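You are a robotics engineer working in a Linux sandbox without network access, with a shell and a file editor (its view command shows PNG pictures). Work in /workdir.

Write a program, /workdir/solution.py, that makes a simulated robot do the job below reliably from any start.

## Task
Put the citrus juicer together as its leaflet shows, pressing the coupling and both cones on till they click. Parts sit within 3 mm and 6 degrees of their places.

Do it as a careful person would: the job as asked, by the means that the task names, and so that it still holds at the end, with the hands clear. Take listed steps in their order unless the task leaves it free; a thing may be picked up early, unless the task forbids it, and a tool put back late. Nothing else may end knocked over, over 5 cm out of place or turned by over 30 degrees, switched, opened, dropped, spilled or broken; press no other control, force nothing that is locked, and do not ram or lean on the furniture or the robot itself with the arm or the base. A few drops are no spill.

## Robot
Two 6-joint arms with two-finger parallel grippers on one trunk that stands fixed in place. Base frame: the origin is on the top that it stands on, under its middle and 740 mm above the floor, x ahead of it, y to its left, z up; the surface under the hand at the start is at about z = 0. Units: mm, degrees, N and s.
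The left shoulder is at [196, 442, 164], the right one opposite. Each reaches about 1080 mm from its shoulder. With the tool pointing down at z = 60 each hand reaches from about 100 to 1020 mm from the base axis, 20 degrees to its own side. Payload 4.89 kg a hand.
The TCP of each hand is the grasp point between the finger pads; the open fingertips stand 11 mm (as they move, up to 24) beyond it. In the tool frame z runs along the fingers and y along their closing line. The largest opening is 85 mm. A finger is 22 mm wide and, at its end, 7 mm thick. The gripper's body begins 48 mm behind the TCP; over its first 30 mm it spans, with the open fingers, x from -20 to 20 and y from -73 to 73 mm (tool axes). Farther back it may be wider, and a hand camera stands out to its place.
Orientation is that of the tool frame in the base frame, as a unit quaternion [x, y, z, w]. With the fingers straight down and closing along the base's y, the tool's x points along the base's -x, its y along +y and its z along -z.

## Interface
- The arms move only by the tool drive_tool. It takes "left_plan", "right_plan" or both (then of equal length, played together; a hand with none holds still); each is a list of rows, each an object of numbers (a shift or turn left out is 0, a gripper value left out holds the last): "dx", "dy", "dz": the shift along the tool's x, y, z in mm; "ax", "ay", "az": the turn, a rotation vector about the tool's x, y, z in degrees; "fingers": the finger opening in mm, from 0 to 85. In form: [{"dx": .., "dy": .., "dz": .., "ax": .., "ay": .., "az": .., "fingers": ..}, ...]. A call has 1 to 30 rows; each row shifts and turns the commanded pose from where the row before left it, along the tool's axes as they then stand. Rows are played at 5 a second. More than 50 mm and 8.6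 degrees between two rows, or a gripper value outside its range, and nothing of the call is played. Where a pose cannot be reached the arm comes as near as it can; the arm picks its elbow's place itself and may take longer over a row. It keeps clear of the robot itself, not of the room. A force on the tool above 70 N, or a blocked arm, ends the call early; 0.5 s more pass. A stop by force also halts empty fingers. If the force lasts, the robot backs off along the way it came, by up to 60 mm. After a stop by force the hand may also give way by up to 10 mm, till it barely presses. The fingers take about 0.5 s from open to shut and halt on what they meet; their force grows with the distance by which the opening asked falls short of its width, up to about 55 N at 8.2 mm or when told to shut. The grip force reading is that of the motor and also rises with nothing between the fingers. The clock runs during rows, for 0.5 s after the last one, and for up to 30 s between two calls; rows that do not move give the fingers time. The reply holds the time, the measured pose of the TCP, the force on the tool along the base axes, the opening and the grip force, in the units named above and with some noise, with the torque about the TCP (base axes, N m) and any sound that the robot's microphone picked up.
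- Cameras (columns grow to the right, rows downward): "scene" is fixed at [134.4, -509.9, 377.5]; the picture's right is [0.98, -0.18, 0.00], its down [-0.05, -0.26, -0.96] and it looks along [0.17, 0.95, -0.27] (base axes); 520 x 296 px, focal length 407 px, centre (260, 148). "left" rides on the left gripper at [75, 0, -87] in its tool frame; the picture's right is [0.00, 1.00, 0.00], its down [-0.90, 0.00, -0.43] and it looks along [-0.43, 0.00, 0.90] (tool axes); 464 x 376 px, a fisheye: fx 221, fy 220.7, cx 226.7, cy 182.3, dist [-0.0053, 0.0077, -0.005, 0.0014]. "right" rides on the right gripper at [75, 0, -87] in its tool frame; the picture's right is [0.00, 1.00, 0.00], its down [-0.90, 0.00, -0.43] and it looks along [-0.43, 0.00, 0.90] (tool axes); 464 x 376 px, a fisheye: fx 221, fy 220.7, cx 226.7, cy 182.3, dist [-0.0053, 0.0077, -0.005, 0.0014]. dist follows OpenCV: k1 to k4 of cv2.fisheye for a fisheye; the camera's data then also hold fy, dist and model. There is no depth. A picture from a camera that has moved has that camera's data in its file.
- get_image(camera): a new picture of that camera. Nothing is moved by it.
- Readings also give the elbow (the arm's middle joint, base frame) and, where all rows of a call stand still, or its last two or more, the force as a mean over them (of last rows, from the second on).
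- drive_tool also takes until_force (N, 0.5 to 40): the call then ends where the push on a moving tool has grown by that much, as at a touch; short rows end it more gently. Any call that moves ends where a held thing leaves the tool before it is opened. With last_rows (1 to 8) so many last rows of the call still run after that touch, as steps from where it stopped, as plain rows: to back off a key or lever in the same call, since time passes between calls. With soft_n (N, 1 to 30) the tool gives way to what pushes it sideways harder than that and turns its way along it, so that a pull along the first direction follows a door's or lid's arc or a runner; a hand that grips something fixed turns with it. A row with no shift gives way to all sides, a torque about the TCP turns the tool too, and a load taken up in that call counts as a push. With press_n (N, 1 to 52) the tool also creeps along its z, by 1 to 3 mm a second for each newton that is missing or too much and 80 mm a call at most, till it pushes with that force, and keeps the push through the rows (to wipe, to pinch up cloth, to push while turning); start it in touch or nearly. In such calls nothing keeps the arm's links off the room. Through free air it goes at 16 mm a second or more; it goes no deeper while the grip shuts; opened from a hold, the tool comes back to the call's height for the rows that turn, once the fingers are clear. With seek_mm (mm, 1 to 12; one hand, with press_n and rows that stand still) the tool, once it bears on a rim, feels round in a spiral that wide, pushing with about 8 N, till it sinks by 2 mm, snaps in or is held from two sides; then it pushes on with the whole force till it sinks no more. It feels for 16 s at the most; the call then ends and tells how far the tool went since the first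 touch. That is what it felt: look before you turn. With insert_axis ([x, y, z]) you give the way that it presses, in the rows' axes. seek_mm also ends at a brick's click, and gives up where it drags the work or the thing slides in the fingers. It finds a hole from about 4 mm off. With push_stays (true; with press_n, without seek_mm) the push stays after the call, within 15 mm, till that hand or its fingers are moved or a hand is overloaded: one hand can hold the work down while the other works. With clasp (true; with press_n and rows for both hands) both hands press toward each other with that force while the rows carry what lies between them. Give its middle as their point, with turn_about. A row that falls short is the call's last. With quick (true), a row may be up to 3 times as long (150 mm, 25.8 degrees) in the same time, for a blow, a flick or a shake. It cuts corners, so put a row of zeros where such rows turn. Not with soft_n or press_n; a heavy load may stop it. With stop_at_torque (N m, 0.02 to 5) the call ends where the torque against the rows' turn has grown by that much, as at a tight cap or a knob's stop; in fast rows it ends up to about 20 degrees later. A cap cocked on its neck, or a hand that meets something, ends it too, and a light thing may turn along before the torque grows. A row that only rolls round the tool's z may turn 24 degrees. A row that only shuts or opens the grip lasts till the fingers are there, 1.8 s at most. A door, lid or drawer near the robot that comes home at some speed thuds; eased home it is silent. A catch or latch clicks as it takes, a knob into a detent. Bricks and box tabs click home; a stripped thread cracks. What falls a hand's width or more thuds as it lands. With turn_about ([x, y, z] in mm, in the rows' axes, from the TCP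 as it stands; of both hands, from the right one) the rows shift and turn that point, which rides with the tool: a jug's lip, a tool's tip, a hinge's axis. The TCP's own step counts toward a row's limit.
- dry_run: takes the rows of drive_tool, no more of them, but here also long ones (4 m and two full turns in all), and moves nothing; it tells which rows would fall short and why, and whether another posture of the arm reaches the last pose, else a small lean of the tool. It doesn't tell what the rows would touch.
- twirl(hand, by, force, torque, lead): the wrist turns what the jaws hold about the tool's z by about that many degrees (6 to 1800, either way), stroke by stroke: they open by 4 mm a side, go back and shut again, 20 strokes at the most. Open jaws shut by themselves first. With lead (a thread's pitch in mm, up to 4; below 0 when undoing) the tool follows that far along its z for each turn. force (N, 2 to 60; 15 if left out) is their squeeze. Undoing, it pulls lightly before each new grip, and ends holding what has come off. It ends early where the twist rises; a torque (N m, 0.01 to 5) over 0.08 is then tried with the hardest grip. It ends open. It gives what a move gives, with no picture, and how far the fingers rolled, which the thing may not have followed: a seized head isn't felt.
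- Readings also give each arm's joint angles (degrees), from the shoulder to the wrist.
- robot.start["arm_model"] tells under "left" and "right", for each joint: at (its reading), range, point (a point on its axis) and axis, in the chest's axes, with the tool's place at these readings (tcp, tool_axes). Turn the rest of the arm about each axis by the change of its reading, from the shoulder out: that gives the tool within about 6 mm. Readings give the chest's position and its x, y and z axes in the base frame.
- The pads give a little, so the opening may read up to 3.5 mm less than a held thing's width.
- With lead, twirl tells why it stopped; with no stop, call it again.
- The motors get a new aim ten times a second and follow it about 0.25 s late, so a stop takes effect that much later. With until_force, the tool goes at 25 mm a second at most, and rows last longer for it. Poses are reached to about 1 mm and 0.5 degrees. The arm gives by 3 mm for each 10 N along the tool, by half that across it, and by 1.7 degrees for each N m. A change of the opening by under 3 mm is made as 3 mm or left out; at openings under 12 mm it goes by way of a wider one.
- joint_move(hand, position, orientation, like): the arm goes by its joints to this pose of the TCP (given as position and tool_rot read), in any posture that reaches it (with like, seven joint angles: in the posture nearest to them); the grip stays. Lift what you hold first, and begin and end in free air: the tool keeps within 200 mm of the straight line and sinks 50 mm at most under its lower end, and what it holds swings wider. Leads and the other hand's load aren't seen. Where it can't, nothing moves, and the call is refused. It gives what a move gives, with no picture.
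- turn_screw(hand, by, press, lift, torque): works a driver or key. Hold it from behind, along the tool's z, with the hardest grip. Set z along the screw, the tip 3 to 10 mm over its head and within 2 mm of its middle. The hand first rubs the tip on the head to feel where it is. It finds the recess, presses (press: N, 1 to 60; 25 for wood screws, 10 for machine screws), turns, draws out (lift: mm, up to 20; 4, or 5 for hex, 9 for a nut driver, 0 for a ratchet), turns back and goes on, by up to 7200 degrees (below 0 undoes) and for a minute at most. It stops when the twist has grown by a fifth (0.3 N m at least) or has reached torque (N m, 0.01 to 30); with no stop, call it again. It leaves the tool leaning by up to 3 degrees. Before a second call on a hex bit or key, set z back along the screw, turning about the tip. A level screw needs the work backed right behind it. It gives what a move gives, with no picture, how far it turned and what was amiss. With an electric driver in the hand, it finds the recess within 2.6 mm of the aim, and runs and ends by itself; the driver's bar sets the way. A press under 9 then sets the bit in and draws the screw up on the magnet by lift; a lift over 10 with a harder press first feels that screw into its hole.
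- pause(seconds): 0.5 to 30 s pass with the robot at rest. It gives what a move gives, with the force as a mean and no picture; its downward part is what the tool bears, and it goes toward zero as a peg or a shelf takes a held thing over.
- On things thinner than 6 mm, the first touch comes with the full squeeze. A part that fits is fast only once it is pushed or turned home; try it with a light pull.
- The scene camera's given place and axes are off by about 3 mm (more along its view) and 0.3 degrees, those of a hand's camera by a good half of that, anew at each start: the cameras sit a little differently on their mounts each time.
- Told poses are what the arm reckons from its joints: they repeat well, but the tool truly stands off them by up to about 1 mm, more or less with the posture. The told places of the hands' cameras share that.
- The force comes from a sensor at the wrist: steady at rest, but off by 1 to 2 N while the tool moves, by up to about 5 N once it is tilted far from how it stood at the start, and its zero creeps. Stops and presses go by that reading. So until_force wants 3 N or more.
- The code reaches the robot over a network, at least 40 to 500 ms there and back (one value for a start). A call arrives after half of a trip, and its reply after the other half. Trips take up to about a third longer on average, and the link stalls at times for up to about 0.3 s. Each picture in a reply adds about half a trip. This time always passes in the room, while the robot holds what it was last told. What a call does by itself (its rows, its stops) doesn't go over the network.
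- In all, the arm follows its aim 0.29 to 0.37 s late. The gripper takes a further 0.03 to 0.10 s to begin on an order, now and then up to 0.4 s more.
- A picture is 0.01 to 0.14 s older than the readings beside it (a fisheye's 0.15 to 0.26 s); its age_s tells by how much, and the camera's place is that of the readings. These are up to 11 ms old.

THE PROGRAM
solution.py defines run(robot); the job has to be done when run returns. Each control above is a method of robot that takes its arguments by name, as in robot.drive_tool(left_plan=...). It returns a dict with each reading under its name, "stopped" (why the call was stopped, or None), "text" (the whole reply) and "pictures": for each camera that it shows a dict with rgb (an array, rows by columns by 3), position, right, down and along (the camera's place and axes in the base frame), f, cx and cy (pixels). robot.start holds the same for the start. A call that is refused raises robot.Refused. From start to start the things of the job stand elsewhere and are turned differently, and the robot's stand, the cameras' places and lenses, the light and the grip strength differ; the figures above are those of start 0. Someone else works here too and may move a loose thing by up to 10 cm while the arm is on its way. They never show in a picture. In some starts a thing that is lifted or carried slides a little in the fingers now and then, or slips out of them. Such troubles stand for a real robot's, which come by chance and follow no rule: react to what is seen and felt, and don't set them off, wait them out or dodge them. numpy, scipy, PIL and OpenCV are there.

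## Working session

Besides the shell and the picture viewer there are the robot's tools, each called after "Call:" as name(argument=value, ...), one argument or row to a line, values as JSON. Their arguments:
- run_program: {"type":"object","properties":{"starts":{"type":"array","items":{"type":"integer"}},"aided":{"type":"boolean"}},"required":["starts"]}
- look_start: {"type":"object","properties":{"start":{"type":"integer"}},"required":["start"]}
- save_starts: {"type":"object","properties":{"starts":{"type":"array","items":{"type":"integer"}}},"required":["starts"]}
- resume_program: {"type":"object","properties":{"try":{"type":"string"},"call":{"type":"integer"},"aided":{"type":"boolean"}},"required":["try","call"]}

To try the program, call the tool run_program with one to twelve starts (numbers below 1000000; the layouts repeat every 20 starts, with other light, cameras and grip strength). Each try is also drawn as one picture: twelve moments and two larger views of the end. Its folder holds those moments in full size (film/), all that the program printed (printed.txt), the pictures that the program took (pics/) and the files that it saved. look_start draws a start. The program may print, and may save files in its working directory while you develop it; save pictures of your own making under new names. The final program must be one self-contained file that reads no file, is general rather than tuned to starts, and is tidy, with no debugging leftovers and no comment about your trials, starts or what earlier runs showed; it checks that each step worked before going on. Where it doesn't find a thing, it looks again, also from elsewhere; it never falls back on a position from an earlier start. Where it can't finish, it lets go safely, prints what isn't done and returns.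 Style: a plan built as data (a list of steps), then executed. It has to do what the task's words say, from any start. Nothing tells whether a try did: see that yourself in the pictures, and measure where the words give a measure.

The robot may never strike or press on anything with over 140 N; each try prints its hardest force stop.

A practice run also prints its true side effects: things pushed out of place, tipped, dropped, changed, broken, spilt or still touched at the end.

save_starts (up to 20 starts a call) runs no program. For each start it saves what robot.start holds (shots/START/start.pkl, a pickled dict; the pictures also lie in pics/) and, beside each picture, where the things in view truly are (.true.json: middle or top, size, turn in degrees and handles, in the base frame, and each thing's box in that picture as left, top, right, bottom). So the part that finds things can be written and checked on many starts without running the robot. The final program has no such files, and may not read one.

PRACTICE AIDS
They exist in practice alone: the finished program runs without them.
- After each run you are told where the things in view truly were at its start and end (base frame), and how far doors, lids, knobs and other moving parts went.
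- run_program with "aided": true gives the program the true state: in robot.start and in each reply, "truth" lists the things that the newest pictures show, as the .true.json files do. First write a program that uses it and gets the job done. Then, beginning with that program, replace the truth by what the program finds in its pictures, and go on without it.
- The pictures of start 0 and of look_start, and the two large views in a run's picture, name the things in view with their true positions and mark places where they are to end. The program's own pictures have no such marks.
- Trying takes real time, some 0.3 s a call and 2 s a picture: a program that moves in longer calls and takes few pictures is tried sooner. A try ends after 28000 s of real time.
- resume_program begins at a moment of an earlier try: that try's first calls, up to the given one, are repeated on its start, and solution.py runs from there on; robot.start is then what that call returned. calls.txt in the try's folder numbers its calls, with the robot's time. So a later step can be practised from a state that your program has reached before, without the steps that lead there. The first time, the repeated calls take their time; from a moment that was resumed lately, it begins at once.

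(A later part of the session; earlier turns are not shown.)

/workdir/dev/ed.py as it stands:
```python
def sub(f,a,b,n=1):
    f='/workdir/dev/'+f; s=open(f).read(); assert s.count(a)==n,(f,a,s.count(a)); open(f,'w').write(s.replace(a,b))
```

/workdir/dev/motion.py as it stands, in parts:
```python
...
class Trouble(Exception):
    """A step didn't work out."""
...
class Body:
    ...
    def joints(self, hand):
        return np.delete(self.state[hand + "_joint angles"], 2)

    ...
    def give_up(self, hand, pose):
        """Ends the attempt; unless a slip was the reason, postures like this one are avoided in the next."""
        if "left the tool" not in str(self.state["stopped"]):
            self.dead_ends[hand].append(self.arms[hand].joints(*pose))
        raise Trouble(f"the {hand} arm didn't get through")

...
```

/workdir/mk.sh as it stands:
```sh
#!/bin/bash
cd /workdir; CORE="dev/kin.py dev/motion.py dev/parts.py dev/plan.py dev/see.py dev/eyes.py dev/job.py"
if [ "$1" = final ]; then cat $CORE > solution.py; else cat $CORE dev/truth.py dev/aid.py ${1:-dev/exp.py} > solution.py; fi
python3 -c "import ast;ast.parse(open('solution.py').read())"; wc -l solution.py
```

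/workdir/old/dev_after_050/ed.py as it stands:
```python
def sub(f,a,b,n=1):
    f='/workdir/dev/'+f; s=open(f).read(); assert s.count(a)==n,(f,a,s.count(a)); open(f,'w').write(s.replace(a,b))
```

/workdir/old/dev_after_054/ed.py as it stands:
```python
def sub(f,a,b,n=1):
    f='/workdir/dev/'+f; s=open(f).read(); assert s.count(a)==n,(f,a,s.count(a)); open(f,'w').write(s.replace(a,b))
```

Call:
run_program(
  starts=[2000,2001,2002,2003,2004,2005,2006,2007,2008,2009,2010,2011],
)

```text
start 2000: the program ran to its end; ended at 912 s after 667 calls; force stops 0; side effects: none; picture: runs/059_start2000/film.png
truly, at the start (base frame, mm): juicer motor base middle [350.0, 291.0, 37.0], turned 0.0 degrees; drive spindle middle [209.0, 456.0, 31.0], turned -65.0 degrees; juice pitcher middle [445.0, 516.0, 30.0], turned 0.0 degrees; pulp basket middle [421.0, 120.0, 13.0], turned -41.0 degrees; pulp control ring middle [188.0, 322.0, 12.0], turned 35.0 degrees; dust cover middle [334.0, 731.0, 32.0], turned -39.0 degrees; drive coupling middle [384.0, 396.0, 11.0], turned -76.0 degrees; lime cone middle [289.0, 69.0, 17.0], turned -173.0 degrees; lemon cone middle [286.0, 534.0, 23.0], turned -175.0 degrees; brass thumb nut middle [326.0, -175.0, 8.0], turned -90.0 degrees; spindle holder middle [209.0, 456.0, 9.0], turned -65.0 degrees; brass thumb nut middle [271.0, -175.0, 8.0], turned -90.0 degrees; stand post middle [276.0, -247.0, 51.0], turned -90.0 degrees; glass vase middle [361.0, -305.0, 50.0], turned -90.0 degrees; glass vase middle [441.0, -305.0, 50.0], turned -90.0 degrees; stand post middle [276.0, -303.0, 51.0], turned -90.0 degrees
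truly, at the end (base frame, mm): juicer motor base middle [349.0, 290.0, 37.0], turned 0.0 degrees; juice pitcher middle [359.0, 291.0, 92.0], turned 1.0 degrees; pulp basket middle [350.0, 290.0, 119.0], turned -41.0 degrees; pulp control ring middle [349.0, 290.0, 121.0], turned 3.0 degrees; dust cover middle [350.0, 291.0, 157.0], turned -36.0 degrees; drive coupling middle [349.0, 290.0, 77.0], turned 61.0 degrees; lemon cone middle [349.0, 290.0, 142.0], turned -176.0 degrees; citrus juicer leaflet middle [643.0, 362.0, 133.0], turned -90.0 degrees; spindle holder middle [209.0, 456.0, 9.0], turned -65.0 degrees
Trying again: the left arm didn't get through.
Trying again: the juice pitcher didn't go in.
The juicer is put together.

start 2001: the program ran to its end; ended at 712 s after 466 calls; force stops 0; side effects: none; picture: runs/059_start2001/film.png
truly, at the start (base frame, mm): juicer motor base middle [408.0, 129.0, 37.0], turned 104.0 degrees; drive spindle middle [244.0, 199.0, 31.0], turned -72.0 degrees; juice pitcher middle [443.0, 290.0, 30.0], turned 1.0 degrees; pulp basket middle [413.0, -54.0, 13.0], turned 8.0 degrees; pulp control ring middle [209.0, -155.0, 12.0], turned 42.0 degrees; dust cover middle [402.0, 461.0, 32.0], turned 153.0 degrees; drive coupling middle [166.0, 206.0, 11.0], turned -88.0 degrees; lime cone middle [289.0, 21.0, 17.0], turned -62.0 degrees; lemon cone middle [253.0, 400.0, 23.0], turned -73.0 degrees; citrus juicer leaflet middle [640.0, 100.0, 133.0], turned -90.0 degrees; spindle holder middle [244.0, 199.0, 9.0], turned -72.0 degrees
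truly, at the end (base frame, mm): juicer motor base middle [408.0, 129.0, 37.0], turned 104.0 degrees; juice pitcher middle [407.0, 138.0, 92.0], turned 103.0 degrees; pulp basket middle [409.0, 130.0, 119.0], turned 9.0 degrees; pulp control ring middle [409.0, 130.0, 121.0], turned 101.0 degrees; dust cover middle [408.0, 131.0, 157.0], turned 153.0 degrees; lemon cone middle [408.0, 129.0, 142.0], turned -73.0 degrees; citrus juicer leaflet middle [640.0, 100.0, 133.0], turned -90.0 degrees; spindle holder middle [244.0, 199.0, 9.0], turned -72.0 degrees
The juicer is put together.

start 2002: the program ran to its end; ended at 785 s after 555 calls; force stops 0; side effects: none; picture: runs/059_start2002/film.png
truly, at the start (base frame, mm): juicer motor base middle [395.0, 46.0, 37.0], turned -57.0 degrees; drive spindle middle [241.0, 240.0, 31.0], turned -100.0 degrees; juice pitcher middle [434.0, 260.0, 30.0], turned 26.0 degrees; pulp basket middle [455.0, -156.0, 13.0], turned -85.0 degrees; pulp control ring middle [282.0, -314.0, 12.0], turned -114.0 degrees; dust cover middle [248.0, 412.0, 32.0], turned 83.0 degrees; drive coupling middle [137.0, -71.0, 11.0], turned -155.0 degrees; lime cone middle [141.0, 34.0, 17.0], turned -126.0 degrees; lemon cone middle [264.0, 124.0, 23.0], turned 92.0 degrees; citrus juicer leaflet middle [640.0, 100.0, 133.0], turned -90.0 degrees; spindle holder middle [241.0, 240.0, 9.0], turned -100.0 degrees
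truly, at the end (base frame, mm): juicer motor base middle [395.0, 46.0, 37.0], turned -57.0 degrees; juice pitcher middle [401.0, 38.0, 92.0], turned -58.0 degrees; pulp basket middle [396.0, 47.0, 119.0], turned -85.0 degrees; pulp control ring middle [396.0, 46.0, 121.0], turned -57.0 degrees; dust cover middle [397.0, 47.0, 157.0], turned 82.0 degrees; drive coupling middle [395.0, 46.0, 77.0], turned 110.0 degrees; lime cone middle [396.0, 46.0, 133.0], turned -143.0 degrees; lemon cone middle [396.0, 47.0, 142.0], turned 56.0 degrees; citrus juicer leaflet middle [640.0, 100.0, 133.0], turned -90.0 degrees; spindle holder middle [241.0, 240.0, 9.0], turned -100.0 degrees
Trying again: the right arm didn't get through.
Trying again: the left arm didn't get through.
Trying again: the left arm didn't get through.
The juicer is put together.

start 2003: the program ran to its end; ended at 791 s after 564 calls; force stops 0; side effects: none; picture: runs/059_start2003/film.png
truly, at the start (base frame, mm): juicer motor base middle [215.0, 355.0, 37.0], turned 177.0 degrees; drive spindle middle [198.0, 486.0, 31.0], turned -117.0 degrees; juice pitcher middle [429.0, 668.0, 30.0], turned -79.0 degrees; pulp basket middle [211.0, 176.0, 13.0], turned -133.0 degrees; pulp control ring middle [381.0, 51.0, 12.0], turned -102.0 degrees; dust cover middle [176.0, 638.0, 32.0], turned 98.0 degrees; drive coupling middle [343.0, 304.0, 11.0], turned 33.0 degrees; lime cone middle [476.0, 489.0, 17.0], turned 37.0 degrees; lemon cone middle [361.0, 457.0, 23.0], turned 101.0 degrees; brass thumb nut middle [326.0, -125.0, 8.0], turned -90.0 degrees; glass vase middle [441.0, -255.0, 50.0], turned -90.0 degrees; brass thumb nut middle [271.0, -125.0, 8.0], turned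 -90.0 degrees; stand post middle [276.0, -197.0, 51.0], turned -90.0 degrees; glass vase middle [361.0, -255.0, 50.0], turned -90.0 degrees; stand post middle [276.0, -253.0, 51.0], turned -90.0 degrees; post holder middle [276.0, -225.0, 10.0], turned -90.0 degrees
truly, at the end (base frame, mm): juicer motor base middle [216.0, 355.0, 37.0], turned 177.0 degrees; drive spindle middle [216.0, 355.0, 103.0], turned -102.0 degrees; juice pitcher middle [206.0, 355.0, 92.0], turned 177.0 degrees; pulp basket middle [216.0, 355.0, 119.0], turned 136.0 degrees; pulp control ring middle [216.0, 355.0, 121.0], turned 178.0 degrees; dust cover middle [217.0, 356.0, 157.0], turned 98.0 degrees; drive coupling middle [216.0, 355.0, 77.0], turned -101.0 degrees; lime cone middle [216.0, 355.0, 133.0], turned 94.0 degrees; lemon cone middle [216.0, 355.0, 142.0], turned -170.0 degrees; spindle holder middle [198.0, 486.0, 9.0], turned -117.0 degrees
Trying again: the pulp control ring has moved.
Trying again: the right arm didn't get through.
The juicer is put together.

start 2004: the program ran to its end; ended at 621 s after 470 calls; force stops 0; side effects: none; picture: runs/059_start2004/film.png
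truly, at the start (base frame, mm): juicer motor base middle [407.0, 271.0, 37.0], turned 87.0 degrees; drive spindle middle [283.0, 419.0, 31.0], turned -90.0 degrees; juice pitcher middle [447.0, 515.0, 30.0], turned -9.0 degrees; pulp basket middle [411.0, 81.0, 13.0], turned -91.0 degrees; pulp control ring middle [224.0, 14.0, 12.0], turned 108.0 degrees; dust cover middle [180.0, 610.0, 32.0], turned -85.0 degrees; drive coupling middle [220.0, 482.0, 11.0], turned -13.0 degrees; lime cone middle [256.0, 182.0, 17.0], turned -19.0 degrees; lemon cone middle [215.0, 318.0, 23.0], turned -174.0 degrees; brass thumb nut middle [326.0, -225.0, 8.0], turned -90.0 degrees; spindle holder middle [283.0, 419.0, 9.0], turned -90.0 degrees; citrus juicer leaflet middle [640.0, 300.0, 133.0], turned -90.0 degrees; brass thumb nut middle [271.0, -225.0, 8.0], turned -90.0 degrees; stand post middle [276.0, -297.0, 51.0], turned -90.0 degrees; glass vase middle [441.0, -355.0, 50.0], turned -90.0 degrees; glass vase middle [361.0, -355.0, 50.0], turned -90.0 degrees
truly, at the end (base frame, mm): juicer motor base middle [407.0, 271.0, 37.0], turned 87.0 degrees; juice pitcher middle [408.0, 281.0, 92.0], turned 88.0 degrees; pulp basket middle [407.0, 271.0, 119.0], turned -91.0 degrees; pulp control ring middle [407.0, 272.0, 121.0], turned 86.0 degrees; dust cover middle [407.0, 271.0, 157.0], turned -85.0 degrees; lemon cone middle [408.0, 272.0, 142.0], turned -130.0 degrees; citrus juicer leaflet middle [640.0, 300.0, 133.0], turned -90.0 degrees; spindle holder middle [283.0, 419.0, 9.0], turned -90.0 degrees
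The juicer is put together.

start 2005: the program ran to its end; ended at 769 s after 514 calls; force stops 0; side effects: none; picture: runs/059_start2005/film.png
truly, at the start (base frame, mm): juicer motor base middle [371.0, 539.0, 37.0], turned -5.0 degrees; drive spindle middle [211.0, 554.0, 31.0], turned -103.0 degrees; juice pitcher middle [423.0, 716.0, 30.0], turned -22.0 degrees; pulp basket middle [386.0, 322.0, 13.0], turned -91.0 degrees; pulp control ring middle [232.0, 344.0, 12.0], turned 138.0 degrees; dust cover middle [392.0, 898.0, 32.0], turned 7.0 degrees; drive coupling middle [272.0, 459.0, 11.0], turned 49.0 degrees; lime cone middle [492.0, 559.0, 17.0], turned -107.0 degrees; lemon cone middle [143.0, 673.0, 23.0], turned 28.0 degrees; stand post middle [276.0, -47.0, 51.0], turned -90.0 degrees; brass thumb nut middle [326.0, 25.0, 8.0], turned -90.0 degrees; glass vase middle [361.0, -105.0, 50.0], turned -90.0 degrees; brass thumb nut middle [271.0, 25.0, 8.0], turned -90.0 degrees; glass vase middle [441.0, -105.0, 50.0], turned -90.0 degrees; stand post middle [276.0, -103.0, 51.0], turned -90.0 degrees; post holder middle [276.0, -75.0, 10.0], turned -90.0 degrees
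truly, at the end (base frame, mm): juicer motor base middle [371.0, 539.0, 37.0], turned -5.0 degrees; juice pitcher middle [380.0, 539.0, 92.0], turned -5.0 degrees; pulp basket middle [371.0, 540.0, 119.0], turned -92.0 degrees; pulp control ring middle [371.0, 540.0, 121.0], turned -5.0 degrees; dust cover middle [370.0, 540.0, 157.0], turned 7.0 degrees; lemon cone middle [370.0, 540.0, 142.0], turned 46.0 degrees; citrus juicer leaflet middle [639.0, 550.0, 133.0], turned -90.0 degrees; spindle holder middle [211.0, 554.0, 9.0], turned -103.0 degrees
The juicer is put together.

start 2006: the program ran to its end; ended at 674 s after 486 calls; force stops 0; side effects: none; picture: runs/059_start2006/film.png
truly, at the start (base frame, mm): juicer motor base middle [404.0, 183.0, 37.0], turned -157.0 degrees; drive spindle middle [260.0, 308.0, 31.0], turned -85.0 degrees; juice pitcher middle [399.0, 338.0, 30.0], turned -1.0 degrees; pulp basket middle [450.0, -4.0, 13.0], turned -74.0 degrees; pulp control ring middle [275.0, -95.0, 12.0], turned 2.0 degrees; dust cover middle [214.0, 540.0, 32.0], turned 79.0 degrees; drive coupling middle [206.0, 47.0, 11.0], turned 146.0 degrees; lime cone middle [316.0, -212.0, 17.0], turned 70.0 degrees; lemon cone middle [211.0, 210.0, 23.0], turned 38.0 degrees; citrus juicer leaflet middle [640.0, 200.0, 133.0], turned -90.0 degrees; spindle holder middle [260.0, 308.0, 9.0], turned -85.0 degrees
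truly, at the end (base frame, mm): juicer motor base middle [404.0, 183.0, 37.0], turned -157.0 degrees; juice pitcher middle [395.0, 180.0, 92.0], turned -158.0 degrees; pulp basket middle [404.0, 184.0, 119.0], turned -74.0 degrees; pulp control ring middle [404.0, 184.0, 121.0], turned -158.0 degrees; dust cover middle [403.0, 183.0, 157.0], turned 80.0 degrees; lemon cone middle [403.0, 183.0, 142.0], turned 54.0 degrees; citrus juicer leaflet middle [640.0, 200.0, 133.0], turned -90.0 degrees; spindle holder middle [260.0, 308.0, 9.0], turned -85.0 degrees
Trying again: the pulp control ring has moved.
The juicer is put together.

start 2007: the program ran to its end; ended at 879 s after 640 calls; force stops 0; side effects: none; picture: runs/059_start2007/film.png
truly, at the start (base frame, mm): juicer motor base middle [141.0, 146.0, 37.0], turned -168.0 degrees; drive spindle middle [347.0, 231.0, 31.0], turned -84.0 degrees; juice pitcher middle [364.0, 86.0, 30.0], turned -169.0 degrees; pulp basket middle [531.0, -238.0, 13.0], turned -76.0 degrees; pulp control ring middle [146.0, -30.0, 12.0], turned -35.0 degrees; dust cover middle [485.0, 412.0, 32.0], turned 14.0 degrees; drive coupling middle [428.0, -42.0, 11.0], turned 83.0 degrees; lime cone middle [342.0, -93.0, 17.0], turned -154.0 degrees; lemon cone middle [319.0, 357.0, 23.0], turned -117.0 degrees; spindle holder middle [347.0, 231.0, 9.0], turned -84.0 degrees; citrus juicer leaflet middle [633.0, 74.0, 133.0], turned -89.0 degrees
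truly, at the end (base frame, mm): juicer motor base middle [141.0, 146.0, 37.0], turned -168.0 degrees; drive spindle middle [141.0, 146.0, 103.0], turned -108.0 degrees; juice pitcher middle [131.0, 144.0, 92.0], turned -169.0 degrees; pulp basket middle [141.0, 147.0, 119.0], turned -76.0 degrees; pulp control ring middle [140.0, 147.0, 121.0], turned -170.0 degrees; dust cover middle [140.0, 147.0, 157.0], turned 14.0 degrees; drive coupling middle [141.0, 146.0, 77.0], turned -109.0 degrees; lemon cone middle [141.0, 146.0, 142.0], turned -118.0 degrees; spindle holder middle [347.0, 231.0, 9.0], turned -84.0 degrees
Trying again: the drive coupling didn't go in.
Trying again: the right arm didn't get through.
The juicer is put together.

start 2008: the program ran to its end; ended at 932 s after 669 calls; force stops 0; side effects: none; picture: runs/059_start2008/film.png
truly, at the start (base frame, mm): juicer motor base middle [376.0, 10.0, 37.0], turned 174.0 degrees; drive spindle middle [271.0, 198.0, 31.0], turned -98.0 degrees; juice pitcher middle [433.0, 313.0, 30.0], turned 1.0 degrees; pulp basket middle [284.0, -234.0, 13.0], turned 160.0 degrees; pulp control ring middle [128.0, -50.0, 12.0], turned -36.0 degrees; dust cover middle [252.0, 405.0, 32.0], turned -76.0 degrees; drive coupling middle [169.0, 217.0, 11.0], turned 124.0 degrees; lime cone middle [493.0, -136.0, 17.0], turned -130.0 degrees; lemon cone middle [221.0, 93.0, 23.0], turned -167.0 degrees; spindle holder middle [271.0, 197.0, 9.0], turned -98.0 degrees; citrus juicer leaflet middle [640.0, 100.0, 133.0], turned -90.0 degrees
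truly, at the end (base frame, mm): juicer motor base middle [376.0, 10.0, 37.0], turned 174.0 degrees; drive spindle middle [377.0, 11.0, 103.0], turned -86.0 degrees; juice pitcher middle [367.0, 11.0, 92.0], turned 174.0 degrees; pulp basket middle [376.0, 11.0, 119.0], turned 145.0 degrees; pulp control ring middle [376.0, 11.0, 121.0], turned 175.0 degrees; dust cover middle [377.0, 11.0, 157.0], turned -79.0 degrees; lime cone middle [376.0, 11.0, 133.0], turned -130.0 degrees; lemon cone middle [376.0, 11.0, 142.0], turned -168.0 degrees; spindle holder middle [271.0, 197.0, 9.0], turned -98.0 degrees; citrus juicer leaflet middle [640.0, 100.0, 133.0], turned -90.0 degrees
Trying again: the right arm didn't get through.
Trying again: the left arm didn't get through.
Trying again: the left arm didn't get through.
The juicer is put together.

start 2009: the program ran to its end; ended at 834 s after 623 calls; force stops 0; side effects: none; picture: runs/059_start2009/film.png
truly, at the start (base frame, mm): juicer motor base middle [355.0, 537.0, 37.0], turned 37.0 degrees; drive spindle middle [304.0, 688.0, 31.0], turned -105.0 degrees; juice pitcher middle [124.0, 799.0, 30.0], turned 176.0 degrees; pulp basket middle [418.0, 356.0, 13.0], turned -91.0 degrees; pulp control ring middle [410.0, 214.0, 12.0], turned 8.0 degrees; dust cover middle [416.0, 923.0, 32.0], turned -156.0 degrees; drive coupling middle [216.0, 364.0, 11.0], turned -118.0 degrees; lime cone middle [227.0, 443.0, 17.0], turned -28.0 degrees; lemon cone middle [207.0, 618.0, 23.0], turned -160.0 degrees; glass vase middle [441.0, -55.0, 50.0], turned -90.0 degrees; glass vase middle [361.0, -55.0, 50.0], turned -90.0 degrees; glass vase middle [494.0, -130.0, 50.0], turned -90.0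 degrees; stand post middle [276.0, 3.0, 51.0], turned -90.0 degrees; stand post middle [276.0, -53.0, 51.0], turned -90.0 degrees; brass thumb nut middle [326.0, 75.0, 8.0], turned -90.0 degrees; post holder middle [276.0, -25.0, 10.0], turned -90.0 degrees
truly, at the end (base frame, mm): juicer motor base middle [355.0, 536.0, 37.0], turned 37.0 degrees; juice pitcher middle [363.0, 542.0, 92.0], turned 38.0 degrees; pulp basket middle [354.0, 537.0, 119.0], turned -90.0 degrees; pulp control ring middle [353.0, 537.0, 121.0], turned 36.0 degrees; dust cover middle [353.0, 537.0, 157.0], turned -156.0 degrees; lemon cone middle [355.0, 537.0, 142.0], turned -156.0 degrees; spindle holder middle [304.0, 688.0, 9.0], turned -105.0 degrees; citrus juicer leaflet middle [638.0, 543.0, 133.0], turned -90.0 degrees
Trying again: the left arm didn't get through.
Trying again: the pulp basket has moved.
Trying again: the left arm didn't get through.
The juicer is put together.

start 2010: the program ran to its end; ended at 753 s after 577 calls; force stops 0; side effects: none; picture: runs/059_start2010/film.png
truly, at the start (base frame, mm): juicer motor base middle [395.0, 120.0, 37.0], turned 77.0 degrees; drive spindle middle [242.0, 199.0, 31.0], turned -91.0 degrees; juice pitcher middle [432.0, 272.0, 30.0], turned -1.0 degrees; pulp basket middle [435.0, -71.0, 13.0], turned 89.0 degrees; pulp control ring middle [451.0, -234.0, 12.0], turned 105.0 degrees; dust cover middle [461.0, 427.0, 32.0], turned 179.0 degrees; drive coupling middle [238.0, -104.0, 11.0], turned 171.0 degrees; lime cone middle [506.0, 80.0, 17.0], turned 95.0 degrees; lemon cone middle [275.0, 49.0, 23.0], turned 97.0 degrees; citrus juicer leaflet middle [640.0, 100.0, 133.0],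 turned -90.0 degrees; spindle holder middle [242.0, 199.0, 9.0], turned -91.0 degrees
truly, at the end (base frame, mm): juicer motor base middle [395.0, 120.0, 37.0], turned 77.0 degrees; juice pitcher middle [399.0, 129.0, 92.0], turned 76.0 degrees; pulp basket middle [396.0, 120.0, 119.0], turned 89.0 degrees; pulp control ring middle [395.0, 120.0, 121.0], turned 75.0 degrees; dust cover middle [395.0, 121.0, 157.0], turned -176.0 degrees; lemon cone middle [395.0, 120.0, 142.0], turned 143.0 degrees; spindle holder middle [242.0, 199.0, 9.0], turned -91.0 degrees; citrus juicer leaflet middle [640.0, 100.0, 133.0], turned -90.0 degrees
Trying again: the drive spindle slipped out of the fingers.
Trying again: the right arm didn't get through.
Trying again: the right arm didn't get through.
The juicer is put together.

start 2011: the program ran to its end; ended at 797 s after 529 calls; force stops 0; side effects: none; picture: runs/059_start2011/film.png
truly, at the start (base frame, mm): juicer motor base middle [206.0, 319.0, 37.0], turned 163.0 degrees; drive spindle middle [177.0, 478.0, 31.0], turned -72.0 degrees; juice pitcher middle [378.0, 569.0, 30.0], turned -2.0 degrees; pulp basket middle [388.0, 187.0, 13.0], turned 103.0 degrees; pulp control ring middle [99.0, 160.0, 12.0], turned 177.0 degrees; dust cover middle [172.0, 703.0, 32.0], turned -117.0 degrees; drive coupling middle [264.0, 198.0, 11.0], turned 158.0 degrees; lime cone middle [437.0, 402.0, 17.0], turned -149.0 degrees; lemon cone middle [345.0, 443.0, 23.0], turned -62.0 degrees; spindle holder middle [177.0, 478.0, 9.0], turned -72.0 degrees; brass thumb nut middle [276.0, -125.0, 8.0], turned -90.0 degrees; glass vase middle [391.0, -255.0, 50.0], turned -90.0 degrees; brass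 thumb nut middle [221.0, -125.0, 8.0], turned -90.0 degrees; glass vase middle [311.0, -255.0, 50.0], turned -90.0 degrees; stand post middle [226.0, -197.0, 51.0], turned -90.0 degrees; glass vase middle [444.0, -330.0, 50.0], turned -90.0 degrees
truly, at the end (base frame, mm): juicer motor base middle [206.0, 319.0, 37.0], turned 163.0 degrees; drive spindle middle [206.0, 320.0, 103.0], turned -100.0 degrees; juice pitcher middle [197.0, 322.0, 92.0], turned 164.0 degrees; pulp basket middle [207.0, 320.0, 119.0], turned 88.0 degrees; pulp control ring middle [207.0, 320.0, 121.0], turned 164.0 degrees; dust cover middle [208.0, 321.0, 157.0], turned -115.0 degrees; lime cone middle [206.0, 320.0, 133.0], turned -134.0 degrees; lemon cone middle [206.0, 320.0, 142.0], turned -17.0 degrees; spindle holder middle [177.0, 478.0, 9.0], turned -72.0 degrees; citrus juicer leaflet middle [590.0, 400.0, 133.0], turned -90.0 degrees
The juicer is put together.
```

View /workdir/runs/059_start2011/film.png

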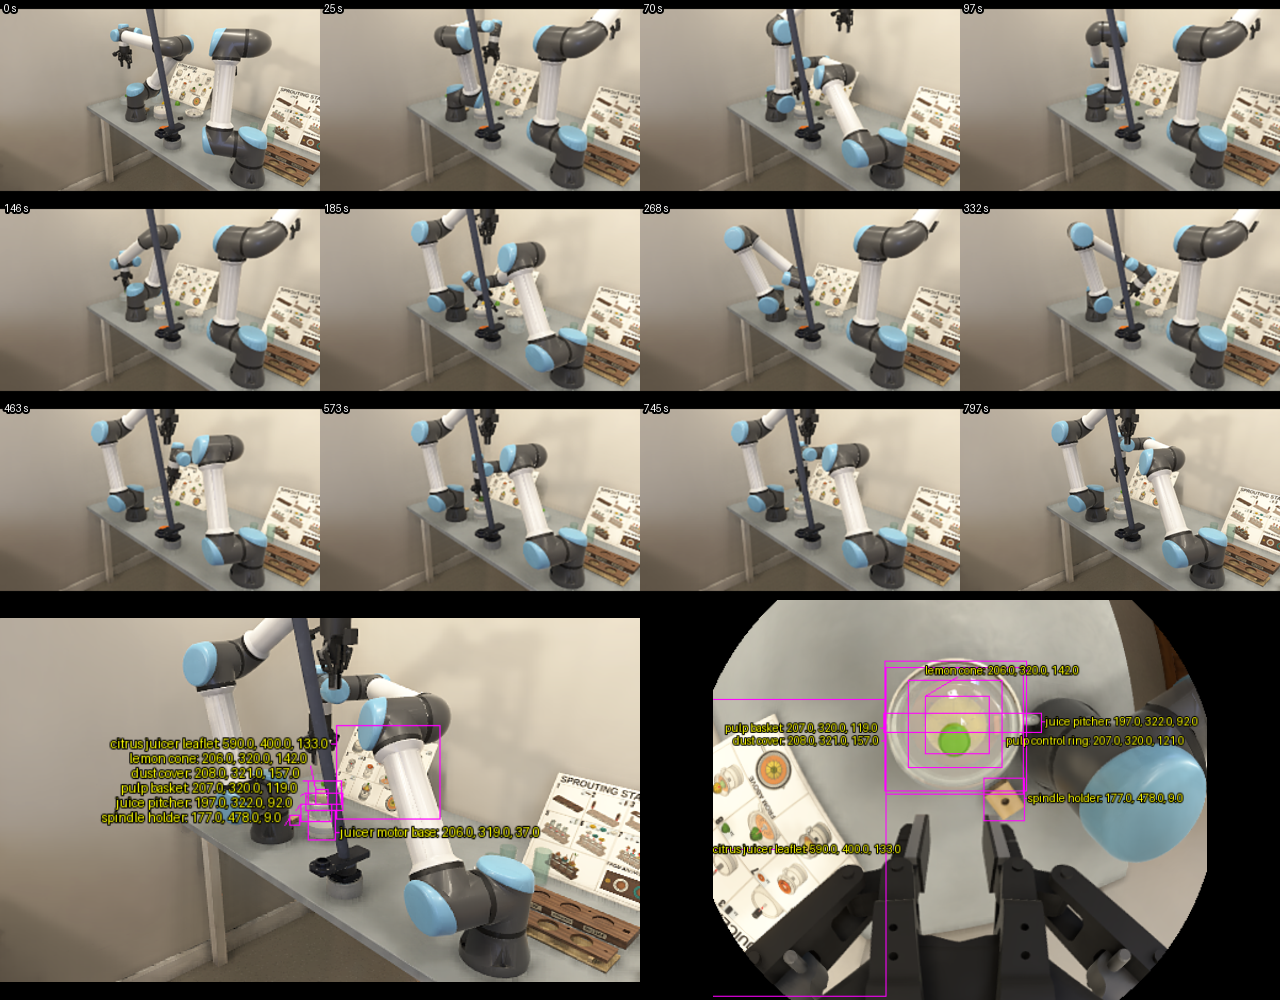

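```bash
cd /workdir && python3 - <<'E'
exec(open('/workdir/dev/ed.py').read())
sub('motion.py','''        if "left the tool" not in str(self.state["stopped"]):
            self.dead_ends[hand].append(self.arms[hand].joints(*pose))
        raise''','''        if "left the tool" in str(self.state["stopped"]):
            raise Trouble(f"a part slipped out of the {hand} hand")
        self.dead_ends[hand].append(self.arms[hand].joints(*pose))
        raise''')
E
./mk.sh
```

```text
2311 solution.py
```

Call:
run_program(
  starts=[500,501,502,503,504,505,506,507,508,509,510,511],
  aided=true,
)

```text
start 500: the program ran to its end; ended at 830 s after 539 calls; force stops 0; side effects: none; picture: runs/060_start500/film.png
truly, at the start (base frame, mm): juicer motor base middle [350.0, 291.0, 37.0], turned 0.0 degrees; drive spindle middle [209.0, 456.0, 31.0], turned -65.0 degrees; juice pitcher middle [445.0, 516.0, 30.0], turned 0.0 degrees; pulp basket middle [421.0, 120.0, 13.0], turned -41.0 degrees; pulp control ring middle [188.0, 322.0, 12.0], turned 35.0 degrees; dust cover middle [334.0, 731.0, 32.0], turned -39.0 degrees; drive coupling middle [384.0, 396.0, 11.0], turned -76.0 degrees; lime cone middle [289.0, 69.0, 17.0], turned -173.0 degrees; lemon cone middle [286.0, 534.0, 23.0], turned -175.0 degrees; spindle holder middle [209.0, 456.0, 9.0], turned -65.0 degrees; brass thumb nut middle [326.0, -175.0, 8.0], turned -90.0 degrees; brass thumb nut middle [271.0, -175.0, 8.0], turned -90.0 degrees; stand post middle [276.0, -247.0, 51.0], turned -90.0 degrees
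truly, at the end (base frame, mm): juicer motor base middle [289.0, 274.0, 37.0], turned 1.0 degrees; juice pitcher middle [299.0, 273.0, 92.0], turned 2.0 degrees; pulp basket middle [289.0, 274.0, 119.0], turned -43.0 degrees; pulp control ring middle [290.0, 274.0, 121.0], turned 2.0 degrees; dust cover middle [288.0, 275.0, 157.0], turned -9.0 degrees; drive coupling middle [289.0, 274.0, 77.0], turned 59.0 degrees; lemon cone middle [289.0, 273.0, 142.0], turned -145.0 degrees; spindle holder middle [209.0, 456.0, 9.0], turned -65.0 degrees; citrus juicer leaflet middle [643.0, 362.0, 133.0], turned -90.0 degrees

start 501: the program ran to its end; ended at 864 s after 565 calls; force stops 0; side effects: none; picture: runs/060_start501/film.png
truly, at the start (base frame, mm): juicer motor base middle [408.0, 129.0, 37.0], turned 104.0 degrees; drive spindle middle [244.0, 199.0, 31.0], turned -72.0 degrees; juice pitcher middle [443.0, 290.0, 30.0], turned 1.0 degrees; pulp basket middle [413.0, -54.0, 13.0], turned 8.0 degrees; pulp control ring middle [209.0, -155.0, 12.0], turned 42.0 degrees; dust cover middle [402.0, 461.0, 32.0], turned 153.0 degrees; drive coupling middle [166.0, 206.0, 11.0], turned -88.0 degrees; lime cone middle [289.0, 21.0, 17.0], turned -62.0 degrees; lemon cone middle [253.0, 400.0, 23.0], turned -73.0 degrees; citrus juicer leaflet middle [640.0, 100.0, 133.0], turned -90.0 degrees; spindle holder middle [244.0, 199.0, 9.0], turned -72.0 degrees
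truly, at the end (base frame, mm): juicer motor base middle [408.0, 129.0, 37.0], turned 104.0 degrees; drive spindle middle [409.0, 129.0, 103.0], turned -75.0 degrees; juice pitcher middle [406.0, 139.0, 92.0], turned 105.0 degrees; pulp basket middle [409.0, 130.0, 119.0], turned 8.0 degrees; pulp control ring middle [409.0, 130.0, 121.0], turned 104.0 degrees; dust cover middle [409.0, 130.0, 157.0], turned 153.0 degrees; lime cone middle [409.0, 130.0, 133.0], turned -62.0 degrees; lemon cone middle [409.0, 130.0, 142.0], turned -73.0 degrees; spindle holder middle [244.0, 199.0, 9.0], turned -72.0 degrees; citrus juicer leaflet middle [640.0, 100.0, 133.0], turned -90.0 degrees

start 502: the program ran to its end; ended at 625 s after 462 calls; force stops 0; side effects: none; picture: runs/060_start502/film.png
truly, at the start (base frame, mm): juicer motor base middle [395.0, 46.0, 37.0], turned -57.0 degrees; drive spindle middle [241.0, 240.0, 31.0], turned -100.0 degrees; juice pitcher middle [434.0, 260.0, 30.0], turned 26.0 degrees; pulp basket middle [455.0, -156.0, 13.0], turned -85.0 degrees; pulp control ring middle [282.0, -314.0, 12.0], turned -114.0 degrees; dust cover middle [248.0, 412.0, 32.0], turned 83.0 degrees; drive coupling middle [137.0, -71.0, 11.0], turned -155.0 degrees; lime cone middle [141.0, 34.0, 17.0], turned -126.0 degrees; lemon cone middle [264.0, 124.0, 23.0], turned 92.0 degrees; citrus juicer leaflet middle [640.0, 100.0, 133.0], turned -90.0 degrees; spindle holder middle [241.0, 240.0, 9.0], turned -100.0 degrees; brass thumb nut middle [326.0, -425.0, 8.0], turned -90.0 degrees; glass vase middle [441.0, -555.0, 50.0], turned -90.0 degrees
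truly, at the end (base frame, mm): juicer motor base middle [395.0, 46.0, 37.0], turned -57.0 degrees; drive spindle middle [395.0, 46.0, 103.0], turned -102.0 degrees; juice pitcher middle [400.0, 38.0, 92.0], turned -58.0 degrees; pulp basket middle [394.0, 47.0, 119.0], turned -85.0 degrees; pulp control ring middle [395.0, 47.0, 121.0], turned -57.0 degrees; dust cover middle [394.0, 46.0, 157.0], turned 83.0 degrees; lime cone middle [395.0, 46.0, 133.0], turned -81.0 degrees; lemon cone middle [395.0, 46.0, 142.0], turned 92.0 degrees; citrus juicer leaflet middle [640.0, 100.0, 133.0], turned -90.0 degrees; spindle holder middle [241.0, 240.0, 9.0], turned -100.0 degrees

start 503: the program ran to its end; ended at 976 s after 651 calls; force stops 0; side effects: none; picture: runs/060_start503/film.png
truly, at the start (base frame, mm): juicer motor base middle [215.0, 355.0, 37.0], turned 177.0 degrees; drive spindle middle [198.0, 486.0, 31.0], turned -117.0 degrees; juice pitcher middle [429.0, 668.0, 30.0], turned -79.0 degrees; pulp basket middle [211.0, 176.0, 13.0], turned -133.0 degrees; pulp control ring middle [381.0, 51.0, 12.0], turned -102.0 degrees; dust cover middle [176.0, 638.0, 32.0], turned 98.0 degrees; drive coupling middle [343.0, 304.0, 11.0], turned 33.0 degrees; lime cone middle [476.0, 489.0, 17.0], turned 37.0 degrees; lemon cone middle [361.0, 457.0, 23.0], turned 101.0 degrees; spindle holder middle [198.0, 486.0, 9.0], turned -117.0 degrees; brass thumb nut middle [326.0, -125.0, 8.0], turned -90.0 degrees; brass thumb nut middle [271.0, -125.0, 8.0], turned -90.0 degrees; stand post middle [276.0, -197.0, 51.0], turned -90.0 degrees; glass vase middle [361.0, -255.0, 50.0], turned -90.0 degrees; glass vase middle [441.0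, -255.0, 50.0], turned -90.0 degrees; stand post middle [276.0, -253.0, 51.0], turned -90.0 degrees
truly, at the end (base frame, mm): juicer motor base middle [215.0, 356.0, 37.0], turned 177.0 degrees; drive spindle middle [215.0, 356.0, 103.0], turned -117.0 degrees; juice pitcher middle [206.0, 355.0, 92.0], turned 178.0 degrees; pulp basket middle [215.0, 357.0, 119.0], turned 106.0 degrees; pulp control ring middle [215.0, 356.0, 121.0], turned 178.0 degrees; dust cover middle [215.0, 358.0, 157.0], turned 98.0 degrees; lime cone middle [215.0, 356.0, 133.0], turned 97.0 degrees; lemon cone middle [215.0, 356.0, 142.0], turned -169.0 degrees; spindle holder middle [198.0, 486.0, 9.0], turned -117.0 degrees

start 504: the program ran to its end; ended at 1068 s after 627 calls; force stops 0; side effects: none; picture: runs/060_start504/film.png
truly, at the start (base frame, mm): juicer motor base middle [407.0, 271.0, 37.0], turned 87.0 degrees; drive spindle middle [283.0, 419.0, 31.0], turned -90.0 degrees; juice pitcher middle [447.0, 515.0, 30.0], turned -9.0 degrees; pulp basket middle [411.0, 81.0, 13.0], turned -91.0 degrees; pulp control ring middle [224.0, 14.0, 12.0], turned 108.0 degrees; dust cover middle [180.0, 610.0, 32.0], turned -85.0 degrees; drive coupling middle [220.0, 482.0, 11.0], turned -13.0 degrees; lime cone middle [256.0, 182.0, 17.0], turned -19.0 degrees; lemon cone middle [215.0, 318.0, 23.0], turned -174.0 degrees; citrus juicer leaflet middle [640.0, 300.0, 133.0], turned -90.0 degrees; brass thumb nut middle [326.0, -225.0, 8.0], turned -90.0 degrees; spindle holder middle [283.0, 419.0, 9.0], turned -90.0 degrees; brass thumb nut middle [271.0, -225.0, 8.0], turned -90.0 degrees; stand post middle [276.0, -297.0, 51.0], turned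 -90.0 degrees
truly, at the end (base frame, mm): juicer motor base middle [407.0, 271.0, 37.0], turned 87.0 degrees; juice pitcher middle [408.0, 281.0, 92.0], turned 88.0 degrees; pulp basket middle [407.0, 272.0, 119.0], turned -91.0 degrees; pulp control ring middle [407.0, 272.0, 121.0], turned 88.0 degrees; dust cover middle [407.0, 272.0, 157.0], turned -86.0 degrees; lemon cone middle [407.0, 271.0, 142.0], turned -110.0 degrees; citrus juicer leaflet middle [640.0, 300.0, 133.0], turned -90.0 degrees; spindle holder middle [283.0, 418.0, 9.0], turned -90.0 degrees

start 505: the program ran to its end; ended at 661 s after 497 calls; force stops 0; side effects: none; picture: runs/060_start505/film.png
truly, at the start (base frame, mm): juicer motor base middle [371.0, 539.0, 37.0], turned -5.0 degrees; drive spindle middle [211.0, 554.0, 31.0], turned -103.0 degrees; juice pitcher middle [423.0, 716.0, 30.0], turned -22.0 degrees; pulp basket middle [386.0, 322.0, 13.0], turned -91.0 degrees; pulp control ring middle [232.0, 344.0, 12.0], turned 138.0 degrees; dust cover middle [393.0, 898.0, 32.0], turned 7.0 degrees; drive coupling middle [273.0, 459.0, 11.0], turned 49.0 degrees; lime cone middle [492.0, 559.0, 17.0], turned -107.0 degrees; lemon cone middle [143.0, 673.0, 23.0], turned 28.0 degrees; stand post middle [276.0, -47.0, 51.0], turned -90.0 degrees; glass vase middle [361.0, -105.0, 50.0], turned -90.0 degrees; glass vase middle [441.0, -105.0, 50.0], turned -90.0 degrees; brass thumb nut middle [326.0, 25.0, 8.0], turned -90.0 degrees; stand post middle [276.0, -103.0, 51.0], turned -90.0 degrees; brass thumb nut middle [271.0, 25.0, 8.0], turned -90.0 degrees; post holder middle [276.0, -75.0, 10.0], turned -90.0 degrees
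truly, at the end (base frame, mm): juicer motor base middle [371.0, 539.0, 37.0], turned -5.0 degrees; juice pitcher middle [380.0, 539.0, 92.0], turned -5.0 degrees; pulp basket middle [370.0, 540.0, 119.0], turned -91.0 degrees; pulp control ring middle [370.0, 540.0, 121.0], turned -5.0 degrees; dust cover middle [370.0, 540.0, 157.0], turned 7.0 degrees; lemon cone middle [370.0, 540.0, 142.0], turned 14.0 degrees; citrus juicer leaflet middle [640.0, 550.0, 133.0], turned -90.0 degrees; spindle holder middle [211.0, 554.0, 9.0], turned -103.0 degrees

start 506: the program ran to its end; ended at 618 s after 491 calls; force stops 0; side effects: none; picture: runs/060_start506/film.png
truly, at the start (base frame, mm): juicer motor base middle [404.0, 183.0, 37.0], turned -157.0 degrees; drive spindle middle [260.0, 308.0, 31.0], turned -85.0 degrees; juice pitcher middle [399.0, 338.0, 30.0], turned -1.0 degrees; pulp basket middle [450.0, -4.0, 13.0], turned -74.0 degrees; pulp control ring middle [275.0, -95.0, 12.0], turned 2.0 degrees; dust cover middle [214.0, 540.0, 32.0], turned 79.0 degrees; drive coupling middle [206.0, 47.0, 11.0], turned 146.0 degrees; lime cone middle [316.0, -212.0, 17.0], turned 70.0 degrees; lemon cone middle [211.0, 210.0, 23.0], turned 38.0 degrees; citrus juicer leaflet middle [640.0, 200.0, 133.0], turned -90.0 degrees; spindle holder middle [260.0, 308.0, 9.0], turned -85.0 degrees
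truly, at the end (base frame, mm): juicer motor base middle [404.0, 183.0, 37.0], turned -157.0 degrees; juice pitcher middle [395.0, 180.0, 92.0], turned -158.0 degrees; pulp basket middle [403.0, 184.0, 119.0], turned -73.0 degrees; pulp control ring middle [403.0, 184.0, 121.0], turned -158.0 degrees; dust cover middle [402.0, 184.0, 157.0], turned 80.0 degrees; lemon cone middle [403.0, 184.0, 142.0], turned 38.0 degrees; spindle holder middle [260.0, 308.0, 9.0], turned -85.0 degrees; citrus juicer leaflet middle [640.0, 200.0, 133.0], turned -90.0 degrees

start 507: the program ran to its end; ended at 125 s after 74 calls; force stops 0; side effects: none; picture: runs/060_start507/film.png
truly, at the start (base frame, mm): juicer motor base middle [141.0, 146.0, 37.0], turned -168.0 degrees; drive spindle middle [347.0, 231.0, 31.0], turned -84.0 degrees; juice pitcher middle [364.0, 86.0, 30.0], turned -169.0 degrees; pulp basket middle [531.0, -238.0, 13.0], turned -76.0 degrees; pulp control ring middle [146.0, -30.0, 12.0], turned -35.0 degrees; dust cover middle [485.0, 412.0, 32.0], turned 14.0 degrees; drive coupling middle [428.0, -42.0, 11.0], turned 83.0 degrees; lime cone middle [342.0, -93.0, 17.0], turned -154.0 degrees; lemon cone middle [319.0, 357.0, 23.0], turned -117.0 degrees; citrus juicer leaflet middle [633.0, 74.0, 133.0], turned -89.0 degrees; spindle holder middle [347.0, 231.0, 9.0], turned -84.0 degrees
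truly, at the end (base frame, mm): juicer motor base middle [141.0, 146.0, 37.0], turned -168.0 degrees; juice pitcher middle [364.0, 86.0, 30.0], turned -169.0 degrees; pulp basket middle [531.0, -238.0, 13.0], turned -76.0 degrees; pulp control ring middle [146.0, -30.0, 12.0], turned -35.0 degrees; dust cover middle [485.0, 412.0, 32.0], turned 14.0 degrees; drive coupling middle [428.0, -42.0, 11.0], turned 83.0 degrees; lime cone middle [342.0, -93.0, 17.0], turned -154.0 degrees; lemon cone middle [319.0, 357.0, 23.0], turned -117.0 degrees; brass thumb nut middle [271.0, -425.0, 8.0], turned -90.0 degrees; brass thumb nut middle [326.0, -425.0, 8.0], turned -90.0 degrees; stand post middle [276.0, -497.0, 51.0], turned -90.0 degrees; stand post middle [276.0, -553.0, 51.0], turned -90.0 degrees; post holder middle [276.0, -525.0, 10.0], turned -90.0 degrees; glass vase middle [361.0, -555.0, 50.0], turned -90.0 degrees; glass vase middle [441.0, -555.0, 50.0], turned -90.0 degrees

start 508: the program ran to its end; ended at 756 s after 497 calls; force stops 0; side effects: none; picture: runs/060_start508/film.png
truly, at the start (base frame, mm): juicer motor base middle [376.0, 11.0, 37.0], turned 174.0 degrees; drive spindle middle [271.0, 198.0, 31.0], turned -98.0 degrees; juice pitcher middle [433.0, 313.0, 30.0], turned 1.0 degrees; pulp basket middle [284.0, -234.0, 13.0], turned 160.0 degrees; pulp control ring middle [128.0, -50.0, 12.0], turned -36.0 degrees; dust cover middle [252.0, 405.0, 32.0], turned -76.0 degrees; drive coupling middle [169.0, 217.0, 11.0], turned 124.0 degrees; lime cone middle [493.0, -136.0, 17.0], turned -130.0 degrees; lemon cone middle [221.0, 93.0, 23.0], turned -167.0 degrees; citrus juicer leaflet middle [640.0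, 100.0, 133.0], turned -90.0 degrees; spindle holder middle [271.0, 198.0, 9.0], turned -98.0 degrees
truly, at the end (base frame, mm): juicer motor base middle [376.0, 10.0, 37.0], turned 174.0 degrees; juice pitcher middle [367.0, 11.0, 92.0], turned 175.0 degrees; pulp basket middle [377.0, 11.0, 119.0], turned 160.0 degrees; pulp control ring middle [377.0, 10.0, 121.0], turned 175.0 degrees; dust cover middle [377.0, 11.0, 157.0], turned -76.0 degrees; lime cone middle [376.0, 10.0, 133.0], turned -127.0 degrees; lemon cone middle [376.0, 11.0, 142.0], turned -164.0 degrees; spindle holder middle [271.0, 198.0, 9.0], turned -98.0 degrees; citrus juicer leaflet middle [640.0, 100.0, 133.0], turned -90.0 degrees

start 509: the program ran to its end; ended at 660 s after 480 calls; force stops 0; side effects: none; picture: runs/060_start509/film.png
truly, at the start (base frame, mm): juicer motor base middle [355.0, 537.0, 37.0], turned 37.0 degrees; drive spindle middle [304.0, 688.0, 31.0], turned -105.0 degrees; juice pitcher middle [124.0, 799.0, 30.0], turned 176.0 degrees; pulp basket middle [418.0, 356.0, 13.0], turned -91.0 degrees; pulp control ring middle [410.0, 214.0, 12.0], turned 8.0 degrees; dust cover middle [416.0, 923.0, 32.0], turned -156.0 degrees; drive coupling middle [216.0, 364.0, 11.0], turned -118.0 degrees; lime cone middle [227.0, 443.0, 17.0], turned -28.0 degrees; lemon cone middle [207.0, 618.0, 23.0], turned -160.0 degrees; stand post middle [276.0, 3.0, 51.0], turned -90.0 degrees; glass vase middle [361.0, -55.0, 50.0], turned -90.0 degrees; glass vase middle [441.0, -55.0, 50.0], turned -90.0 degrees; brass thumb nut middle [326.0, 75.0, 8.0], turned -90.0 degrees; stand post middle [276.0, -53.0, 51.0], turned -90.0 degrees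; brass thumb nut middle [271.0, 75.0, 8.0], turned -90.0 degrees; post holder middle [276.0, -25.0, 10.0], turned -90.0 degrees
truly, at the end (base frame, mm): juicer motor base middle [355.0, 537.0, 37.0], turned 37.0 degrees; juice pitcher middle [362.0, 543.0, 92.0], turned 38.0 degrees; pulp basket middle [355.0, 538.0, 119.0], turned -75.0 degrees; pulp control ring middle [355.0, 538.0, 121.0], turned 37.0 degrees; dust cover middle [355.0, 538.0, 157.0], turned -157.0 degrees; lemon cone middle [355.0, 537.0, 142.0], turned -146.0 degrees; spindle holder middle [304.0, 688.0, 9.0], turned -105.0 degrees; citrus juicer leaflet middle [638.0, 543.0, 133.0], turned -90.0 degrees

start 510: the program ran to its end; ended at 849 s after 553 calls; force stops 0; side effects: none; picture: runs/060_start510/film.png
truly, at the start (base frame, mm): juicer motor base middle [395.0, 120.0, 37.0], turned 77.0 degrees; drive spindle middle [242.0, 199.0, 31.0], turned -91.0 degrees; juice pitcher middle [432.0, 272.0, 30.0], turned -1.0 degrees; pulp basket middle [435.0, -71.0, 13.0], turned 89.0 degrees; pulp control ring middle [451.0, -234.0, 12.0], turned 105.0 degrees; dust cover middle [461.0, 427.0, 32.0], turned 179.0 degrees; drive coupling middle [238.0, -104.0, 11.0], turned 171.0 degrees; lime cone middle [506.0, 80.0, 17.0], turned 95.0 degrees; lemon cone middle [275.0, 49.0, 23.0], turned 97.0 degrees; citrus juicer leaflet middle [640.0, 100.0, 133.0], turned -90.0 degrees
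truly, at the end (base frame, mm): juicer motor base middle [340.0, 156.0, 37.0], turned 76.0 degrees; juice pitcher middle [343.0, 165.0, 92.0], turned 76.0 degrees; pulp basket middle [340.0, 155.0, 119.0], turned 89.0 degrees; pulp control ring middle [339.0, 155.0, 121.0], turned 76.0 degrees; dust cover middle [339.0, 156.0, 157.0], turned 178.0 degrees; lemon cone middle [340.0, 156.0, 142.0], turned 113.0 degrees; spindle holder middle [242.0, 199.0, 9.0], turned -91.0 degrees; citrus juicer leaflet middle [640.0, 100.0, 133.0], turned -90.0 degrees

start 511: the program ran to its end; ended at 767 s after 510 calls; force stops 0; side effects: none; picture: runs/060_start511/film.png
truly, at the start (base frame, mm): juicer motor base middle [206.0, 319.0, 37.0], turned 163.0 degrees; drive spindle middle [177.0, 478.0, 31.0], turned -72.0 degrees; juice pitcher middle [378.0, 569.0, 30.0], turned -2.0 degrees; pulp basket middle [388.0, 187.0, 13.0], turned 103.0 degrees; pulp control ring middle [99.0, 160.0, 12.0], turned 177.0 degrees; dust cover middle [172.0, 703.0, 32.0], turned -117.0 degrees; drive coupling middle [264.0, 198.0, 11.0], turned 158.0 degrees; lime cone middle [437.0, 402.0, 17.0], turned -149.0 degrees; lemon cone middle [345.0, 443.0, 23.0], turned -62.0 degrees; brass thumb nut middle [276.0, -125.0, 8.0], turned -90.0 degrees; spindle holder middle [177.0, 478.0, 9.0], turned -72.0 degrees; brass thumb nut middle [221.0, -125.0, 8.0], turned -90.0 degrees; stand post middle [226.0, -197.0, 51.0], turned -90.0 degrees; glass vase middle [391.0, -255.0, 50.0], turned -90.0 degrees; glass vase middle [311.0, -255.0, 50.0], turned -90.0 degrees; stand post middle [226.0, -253.0, 51.0], turned -90.0 degrees
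truly, at the end (base frame, mm): juicer motor base middle [206.0, 319.0, 37.0], turned 163.0 degrees; drive spindle middle [206.0, 320.0, 103.0], turned -59.0 degrees; juice pitcher middle [197.0, 323.0, 92.0], turned 164.0 degrees; pulp basket middle [205.0, 320.0, 119.0], turned 73.0 degrees; pulp control ring middle [205.0, 321.0, 121.0], turned 164.0 degrees; dust cover middle [205.0, 320.0, 157.0], turned -117.0 degrees; lime cone middle [206.0, 321.0, 133.0], turned -149.0 degrees; lemon cone middle [206.0, 321.0, 142.0], turned -7.0 degrees; spindle holder middle [177.0, 478.0, 9.0], turned -72.0 degrees
```

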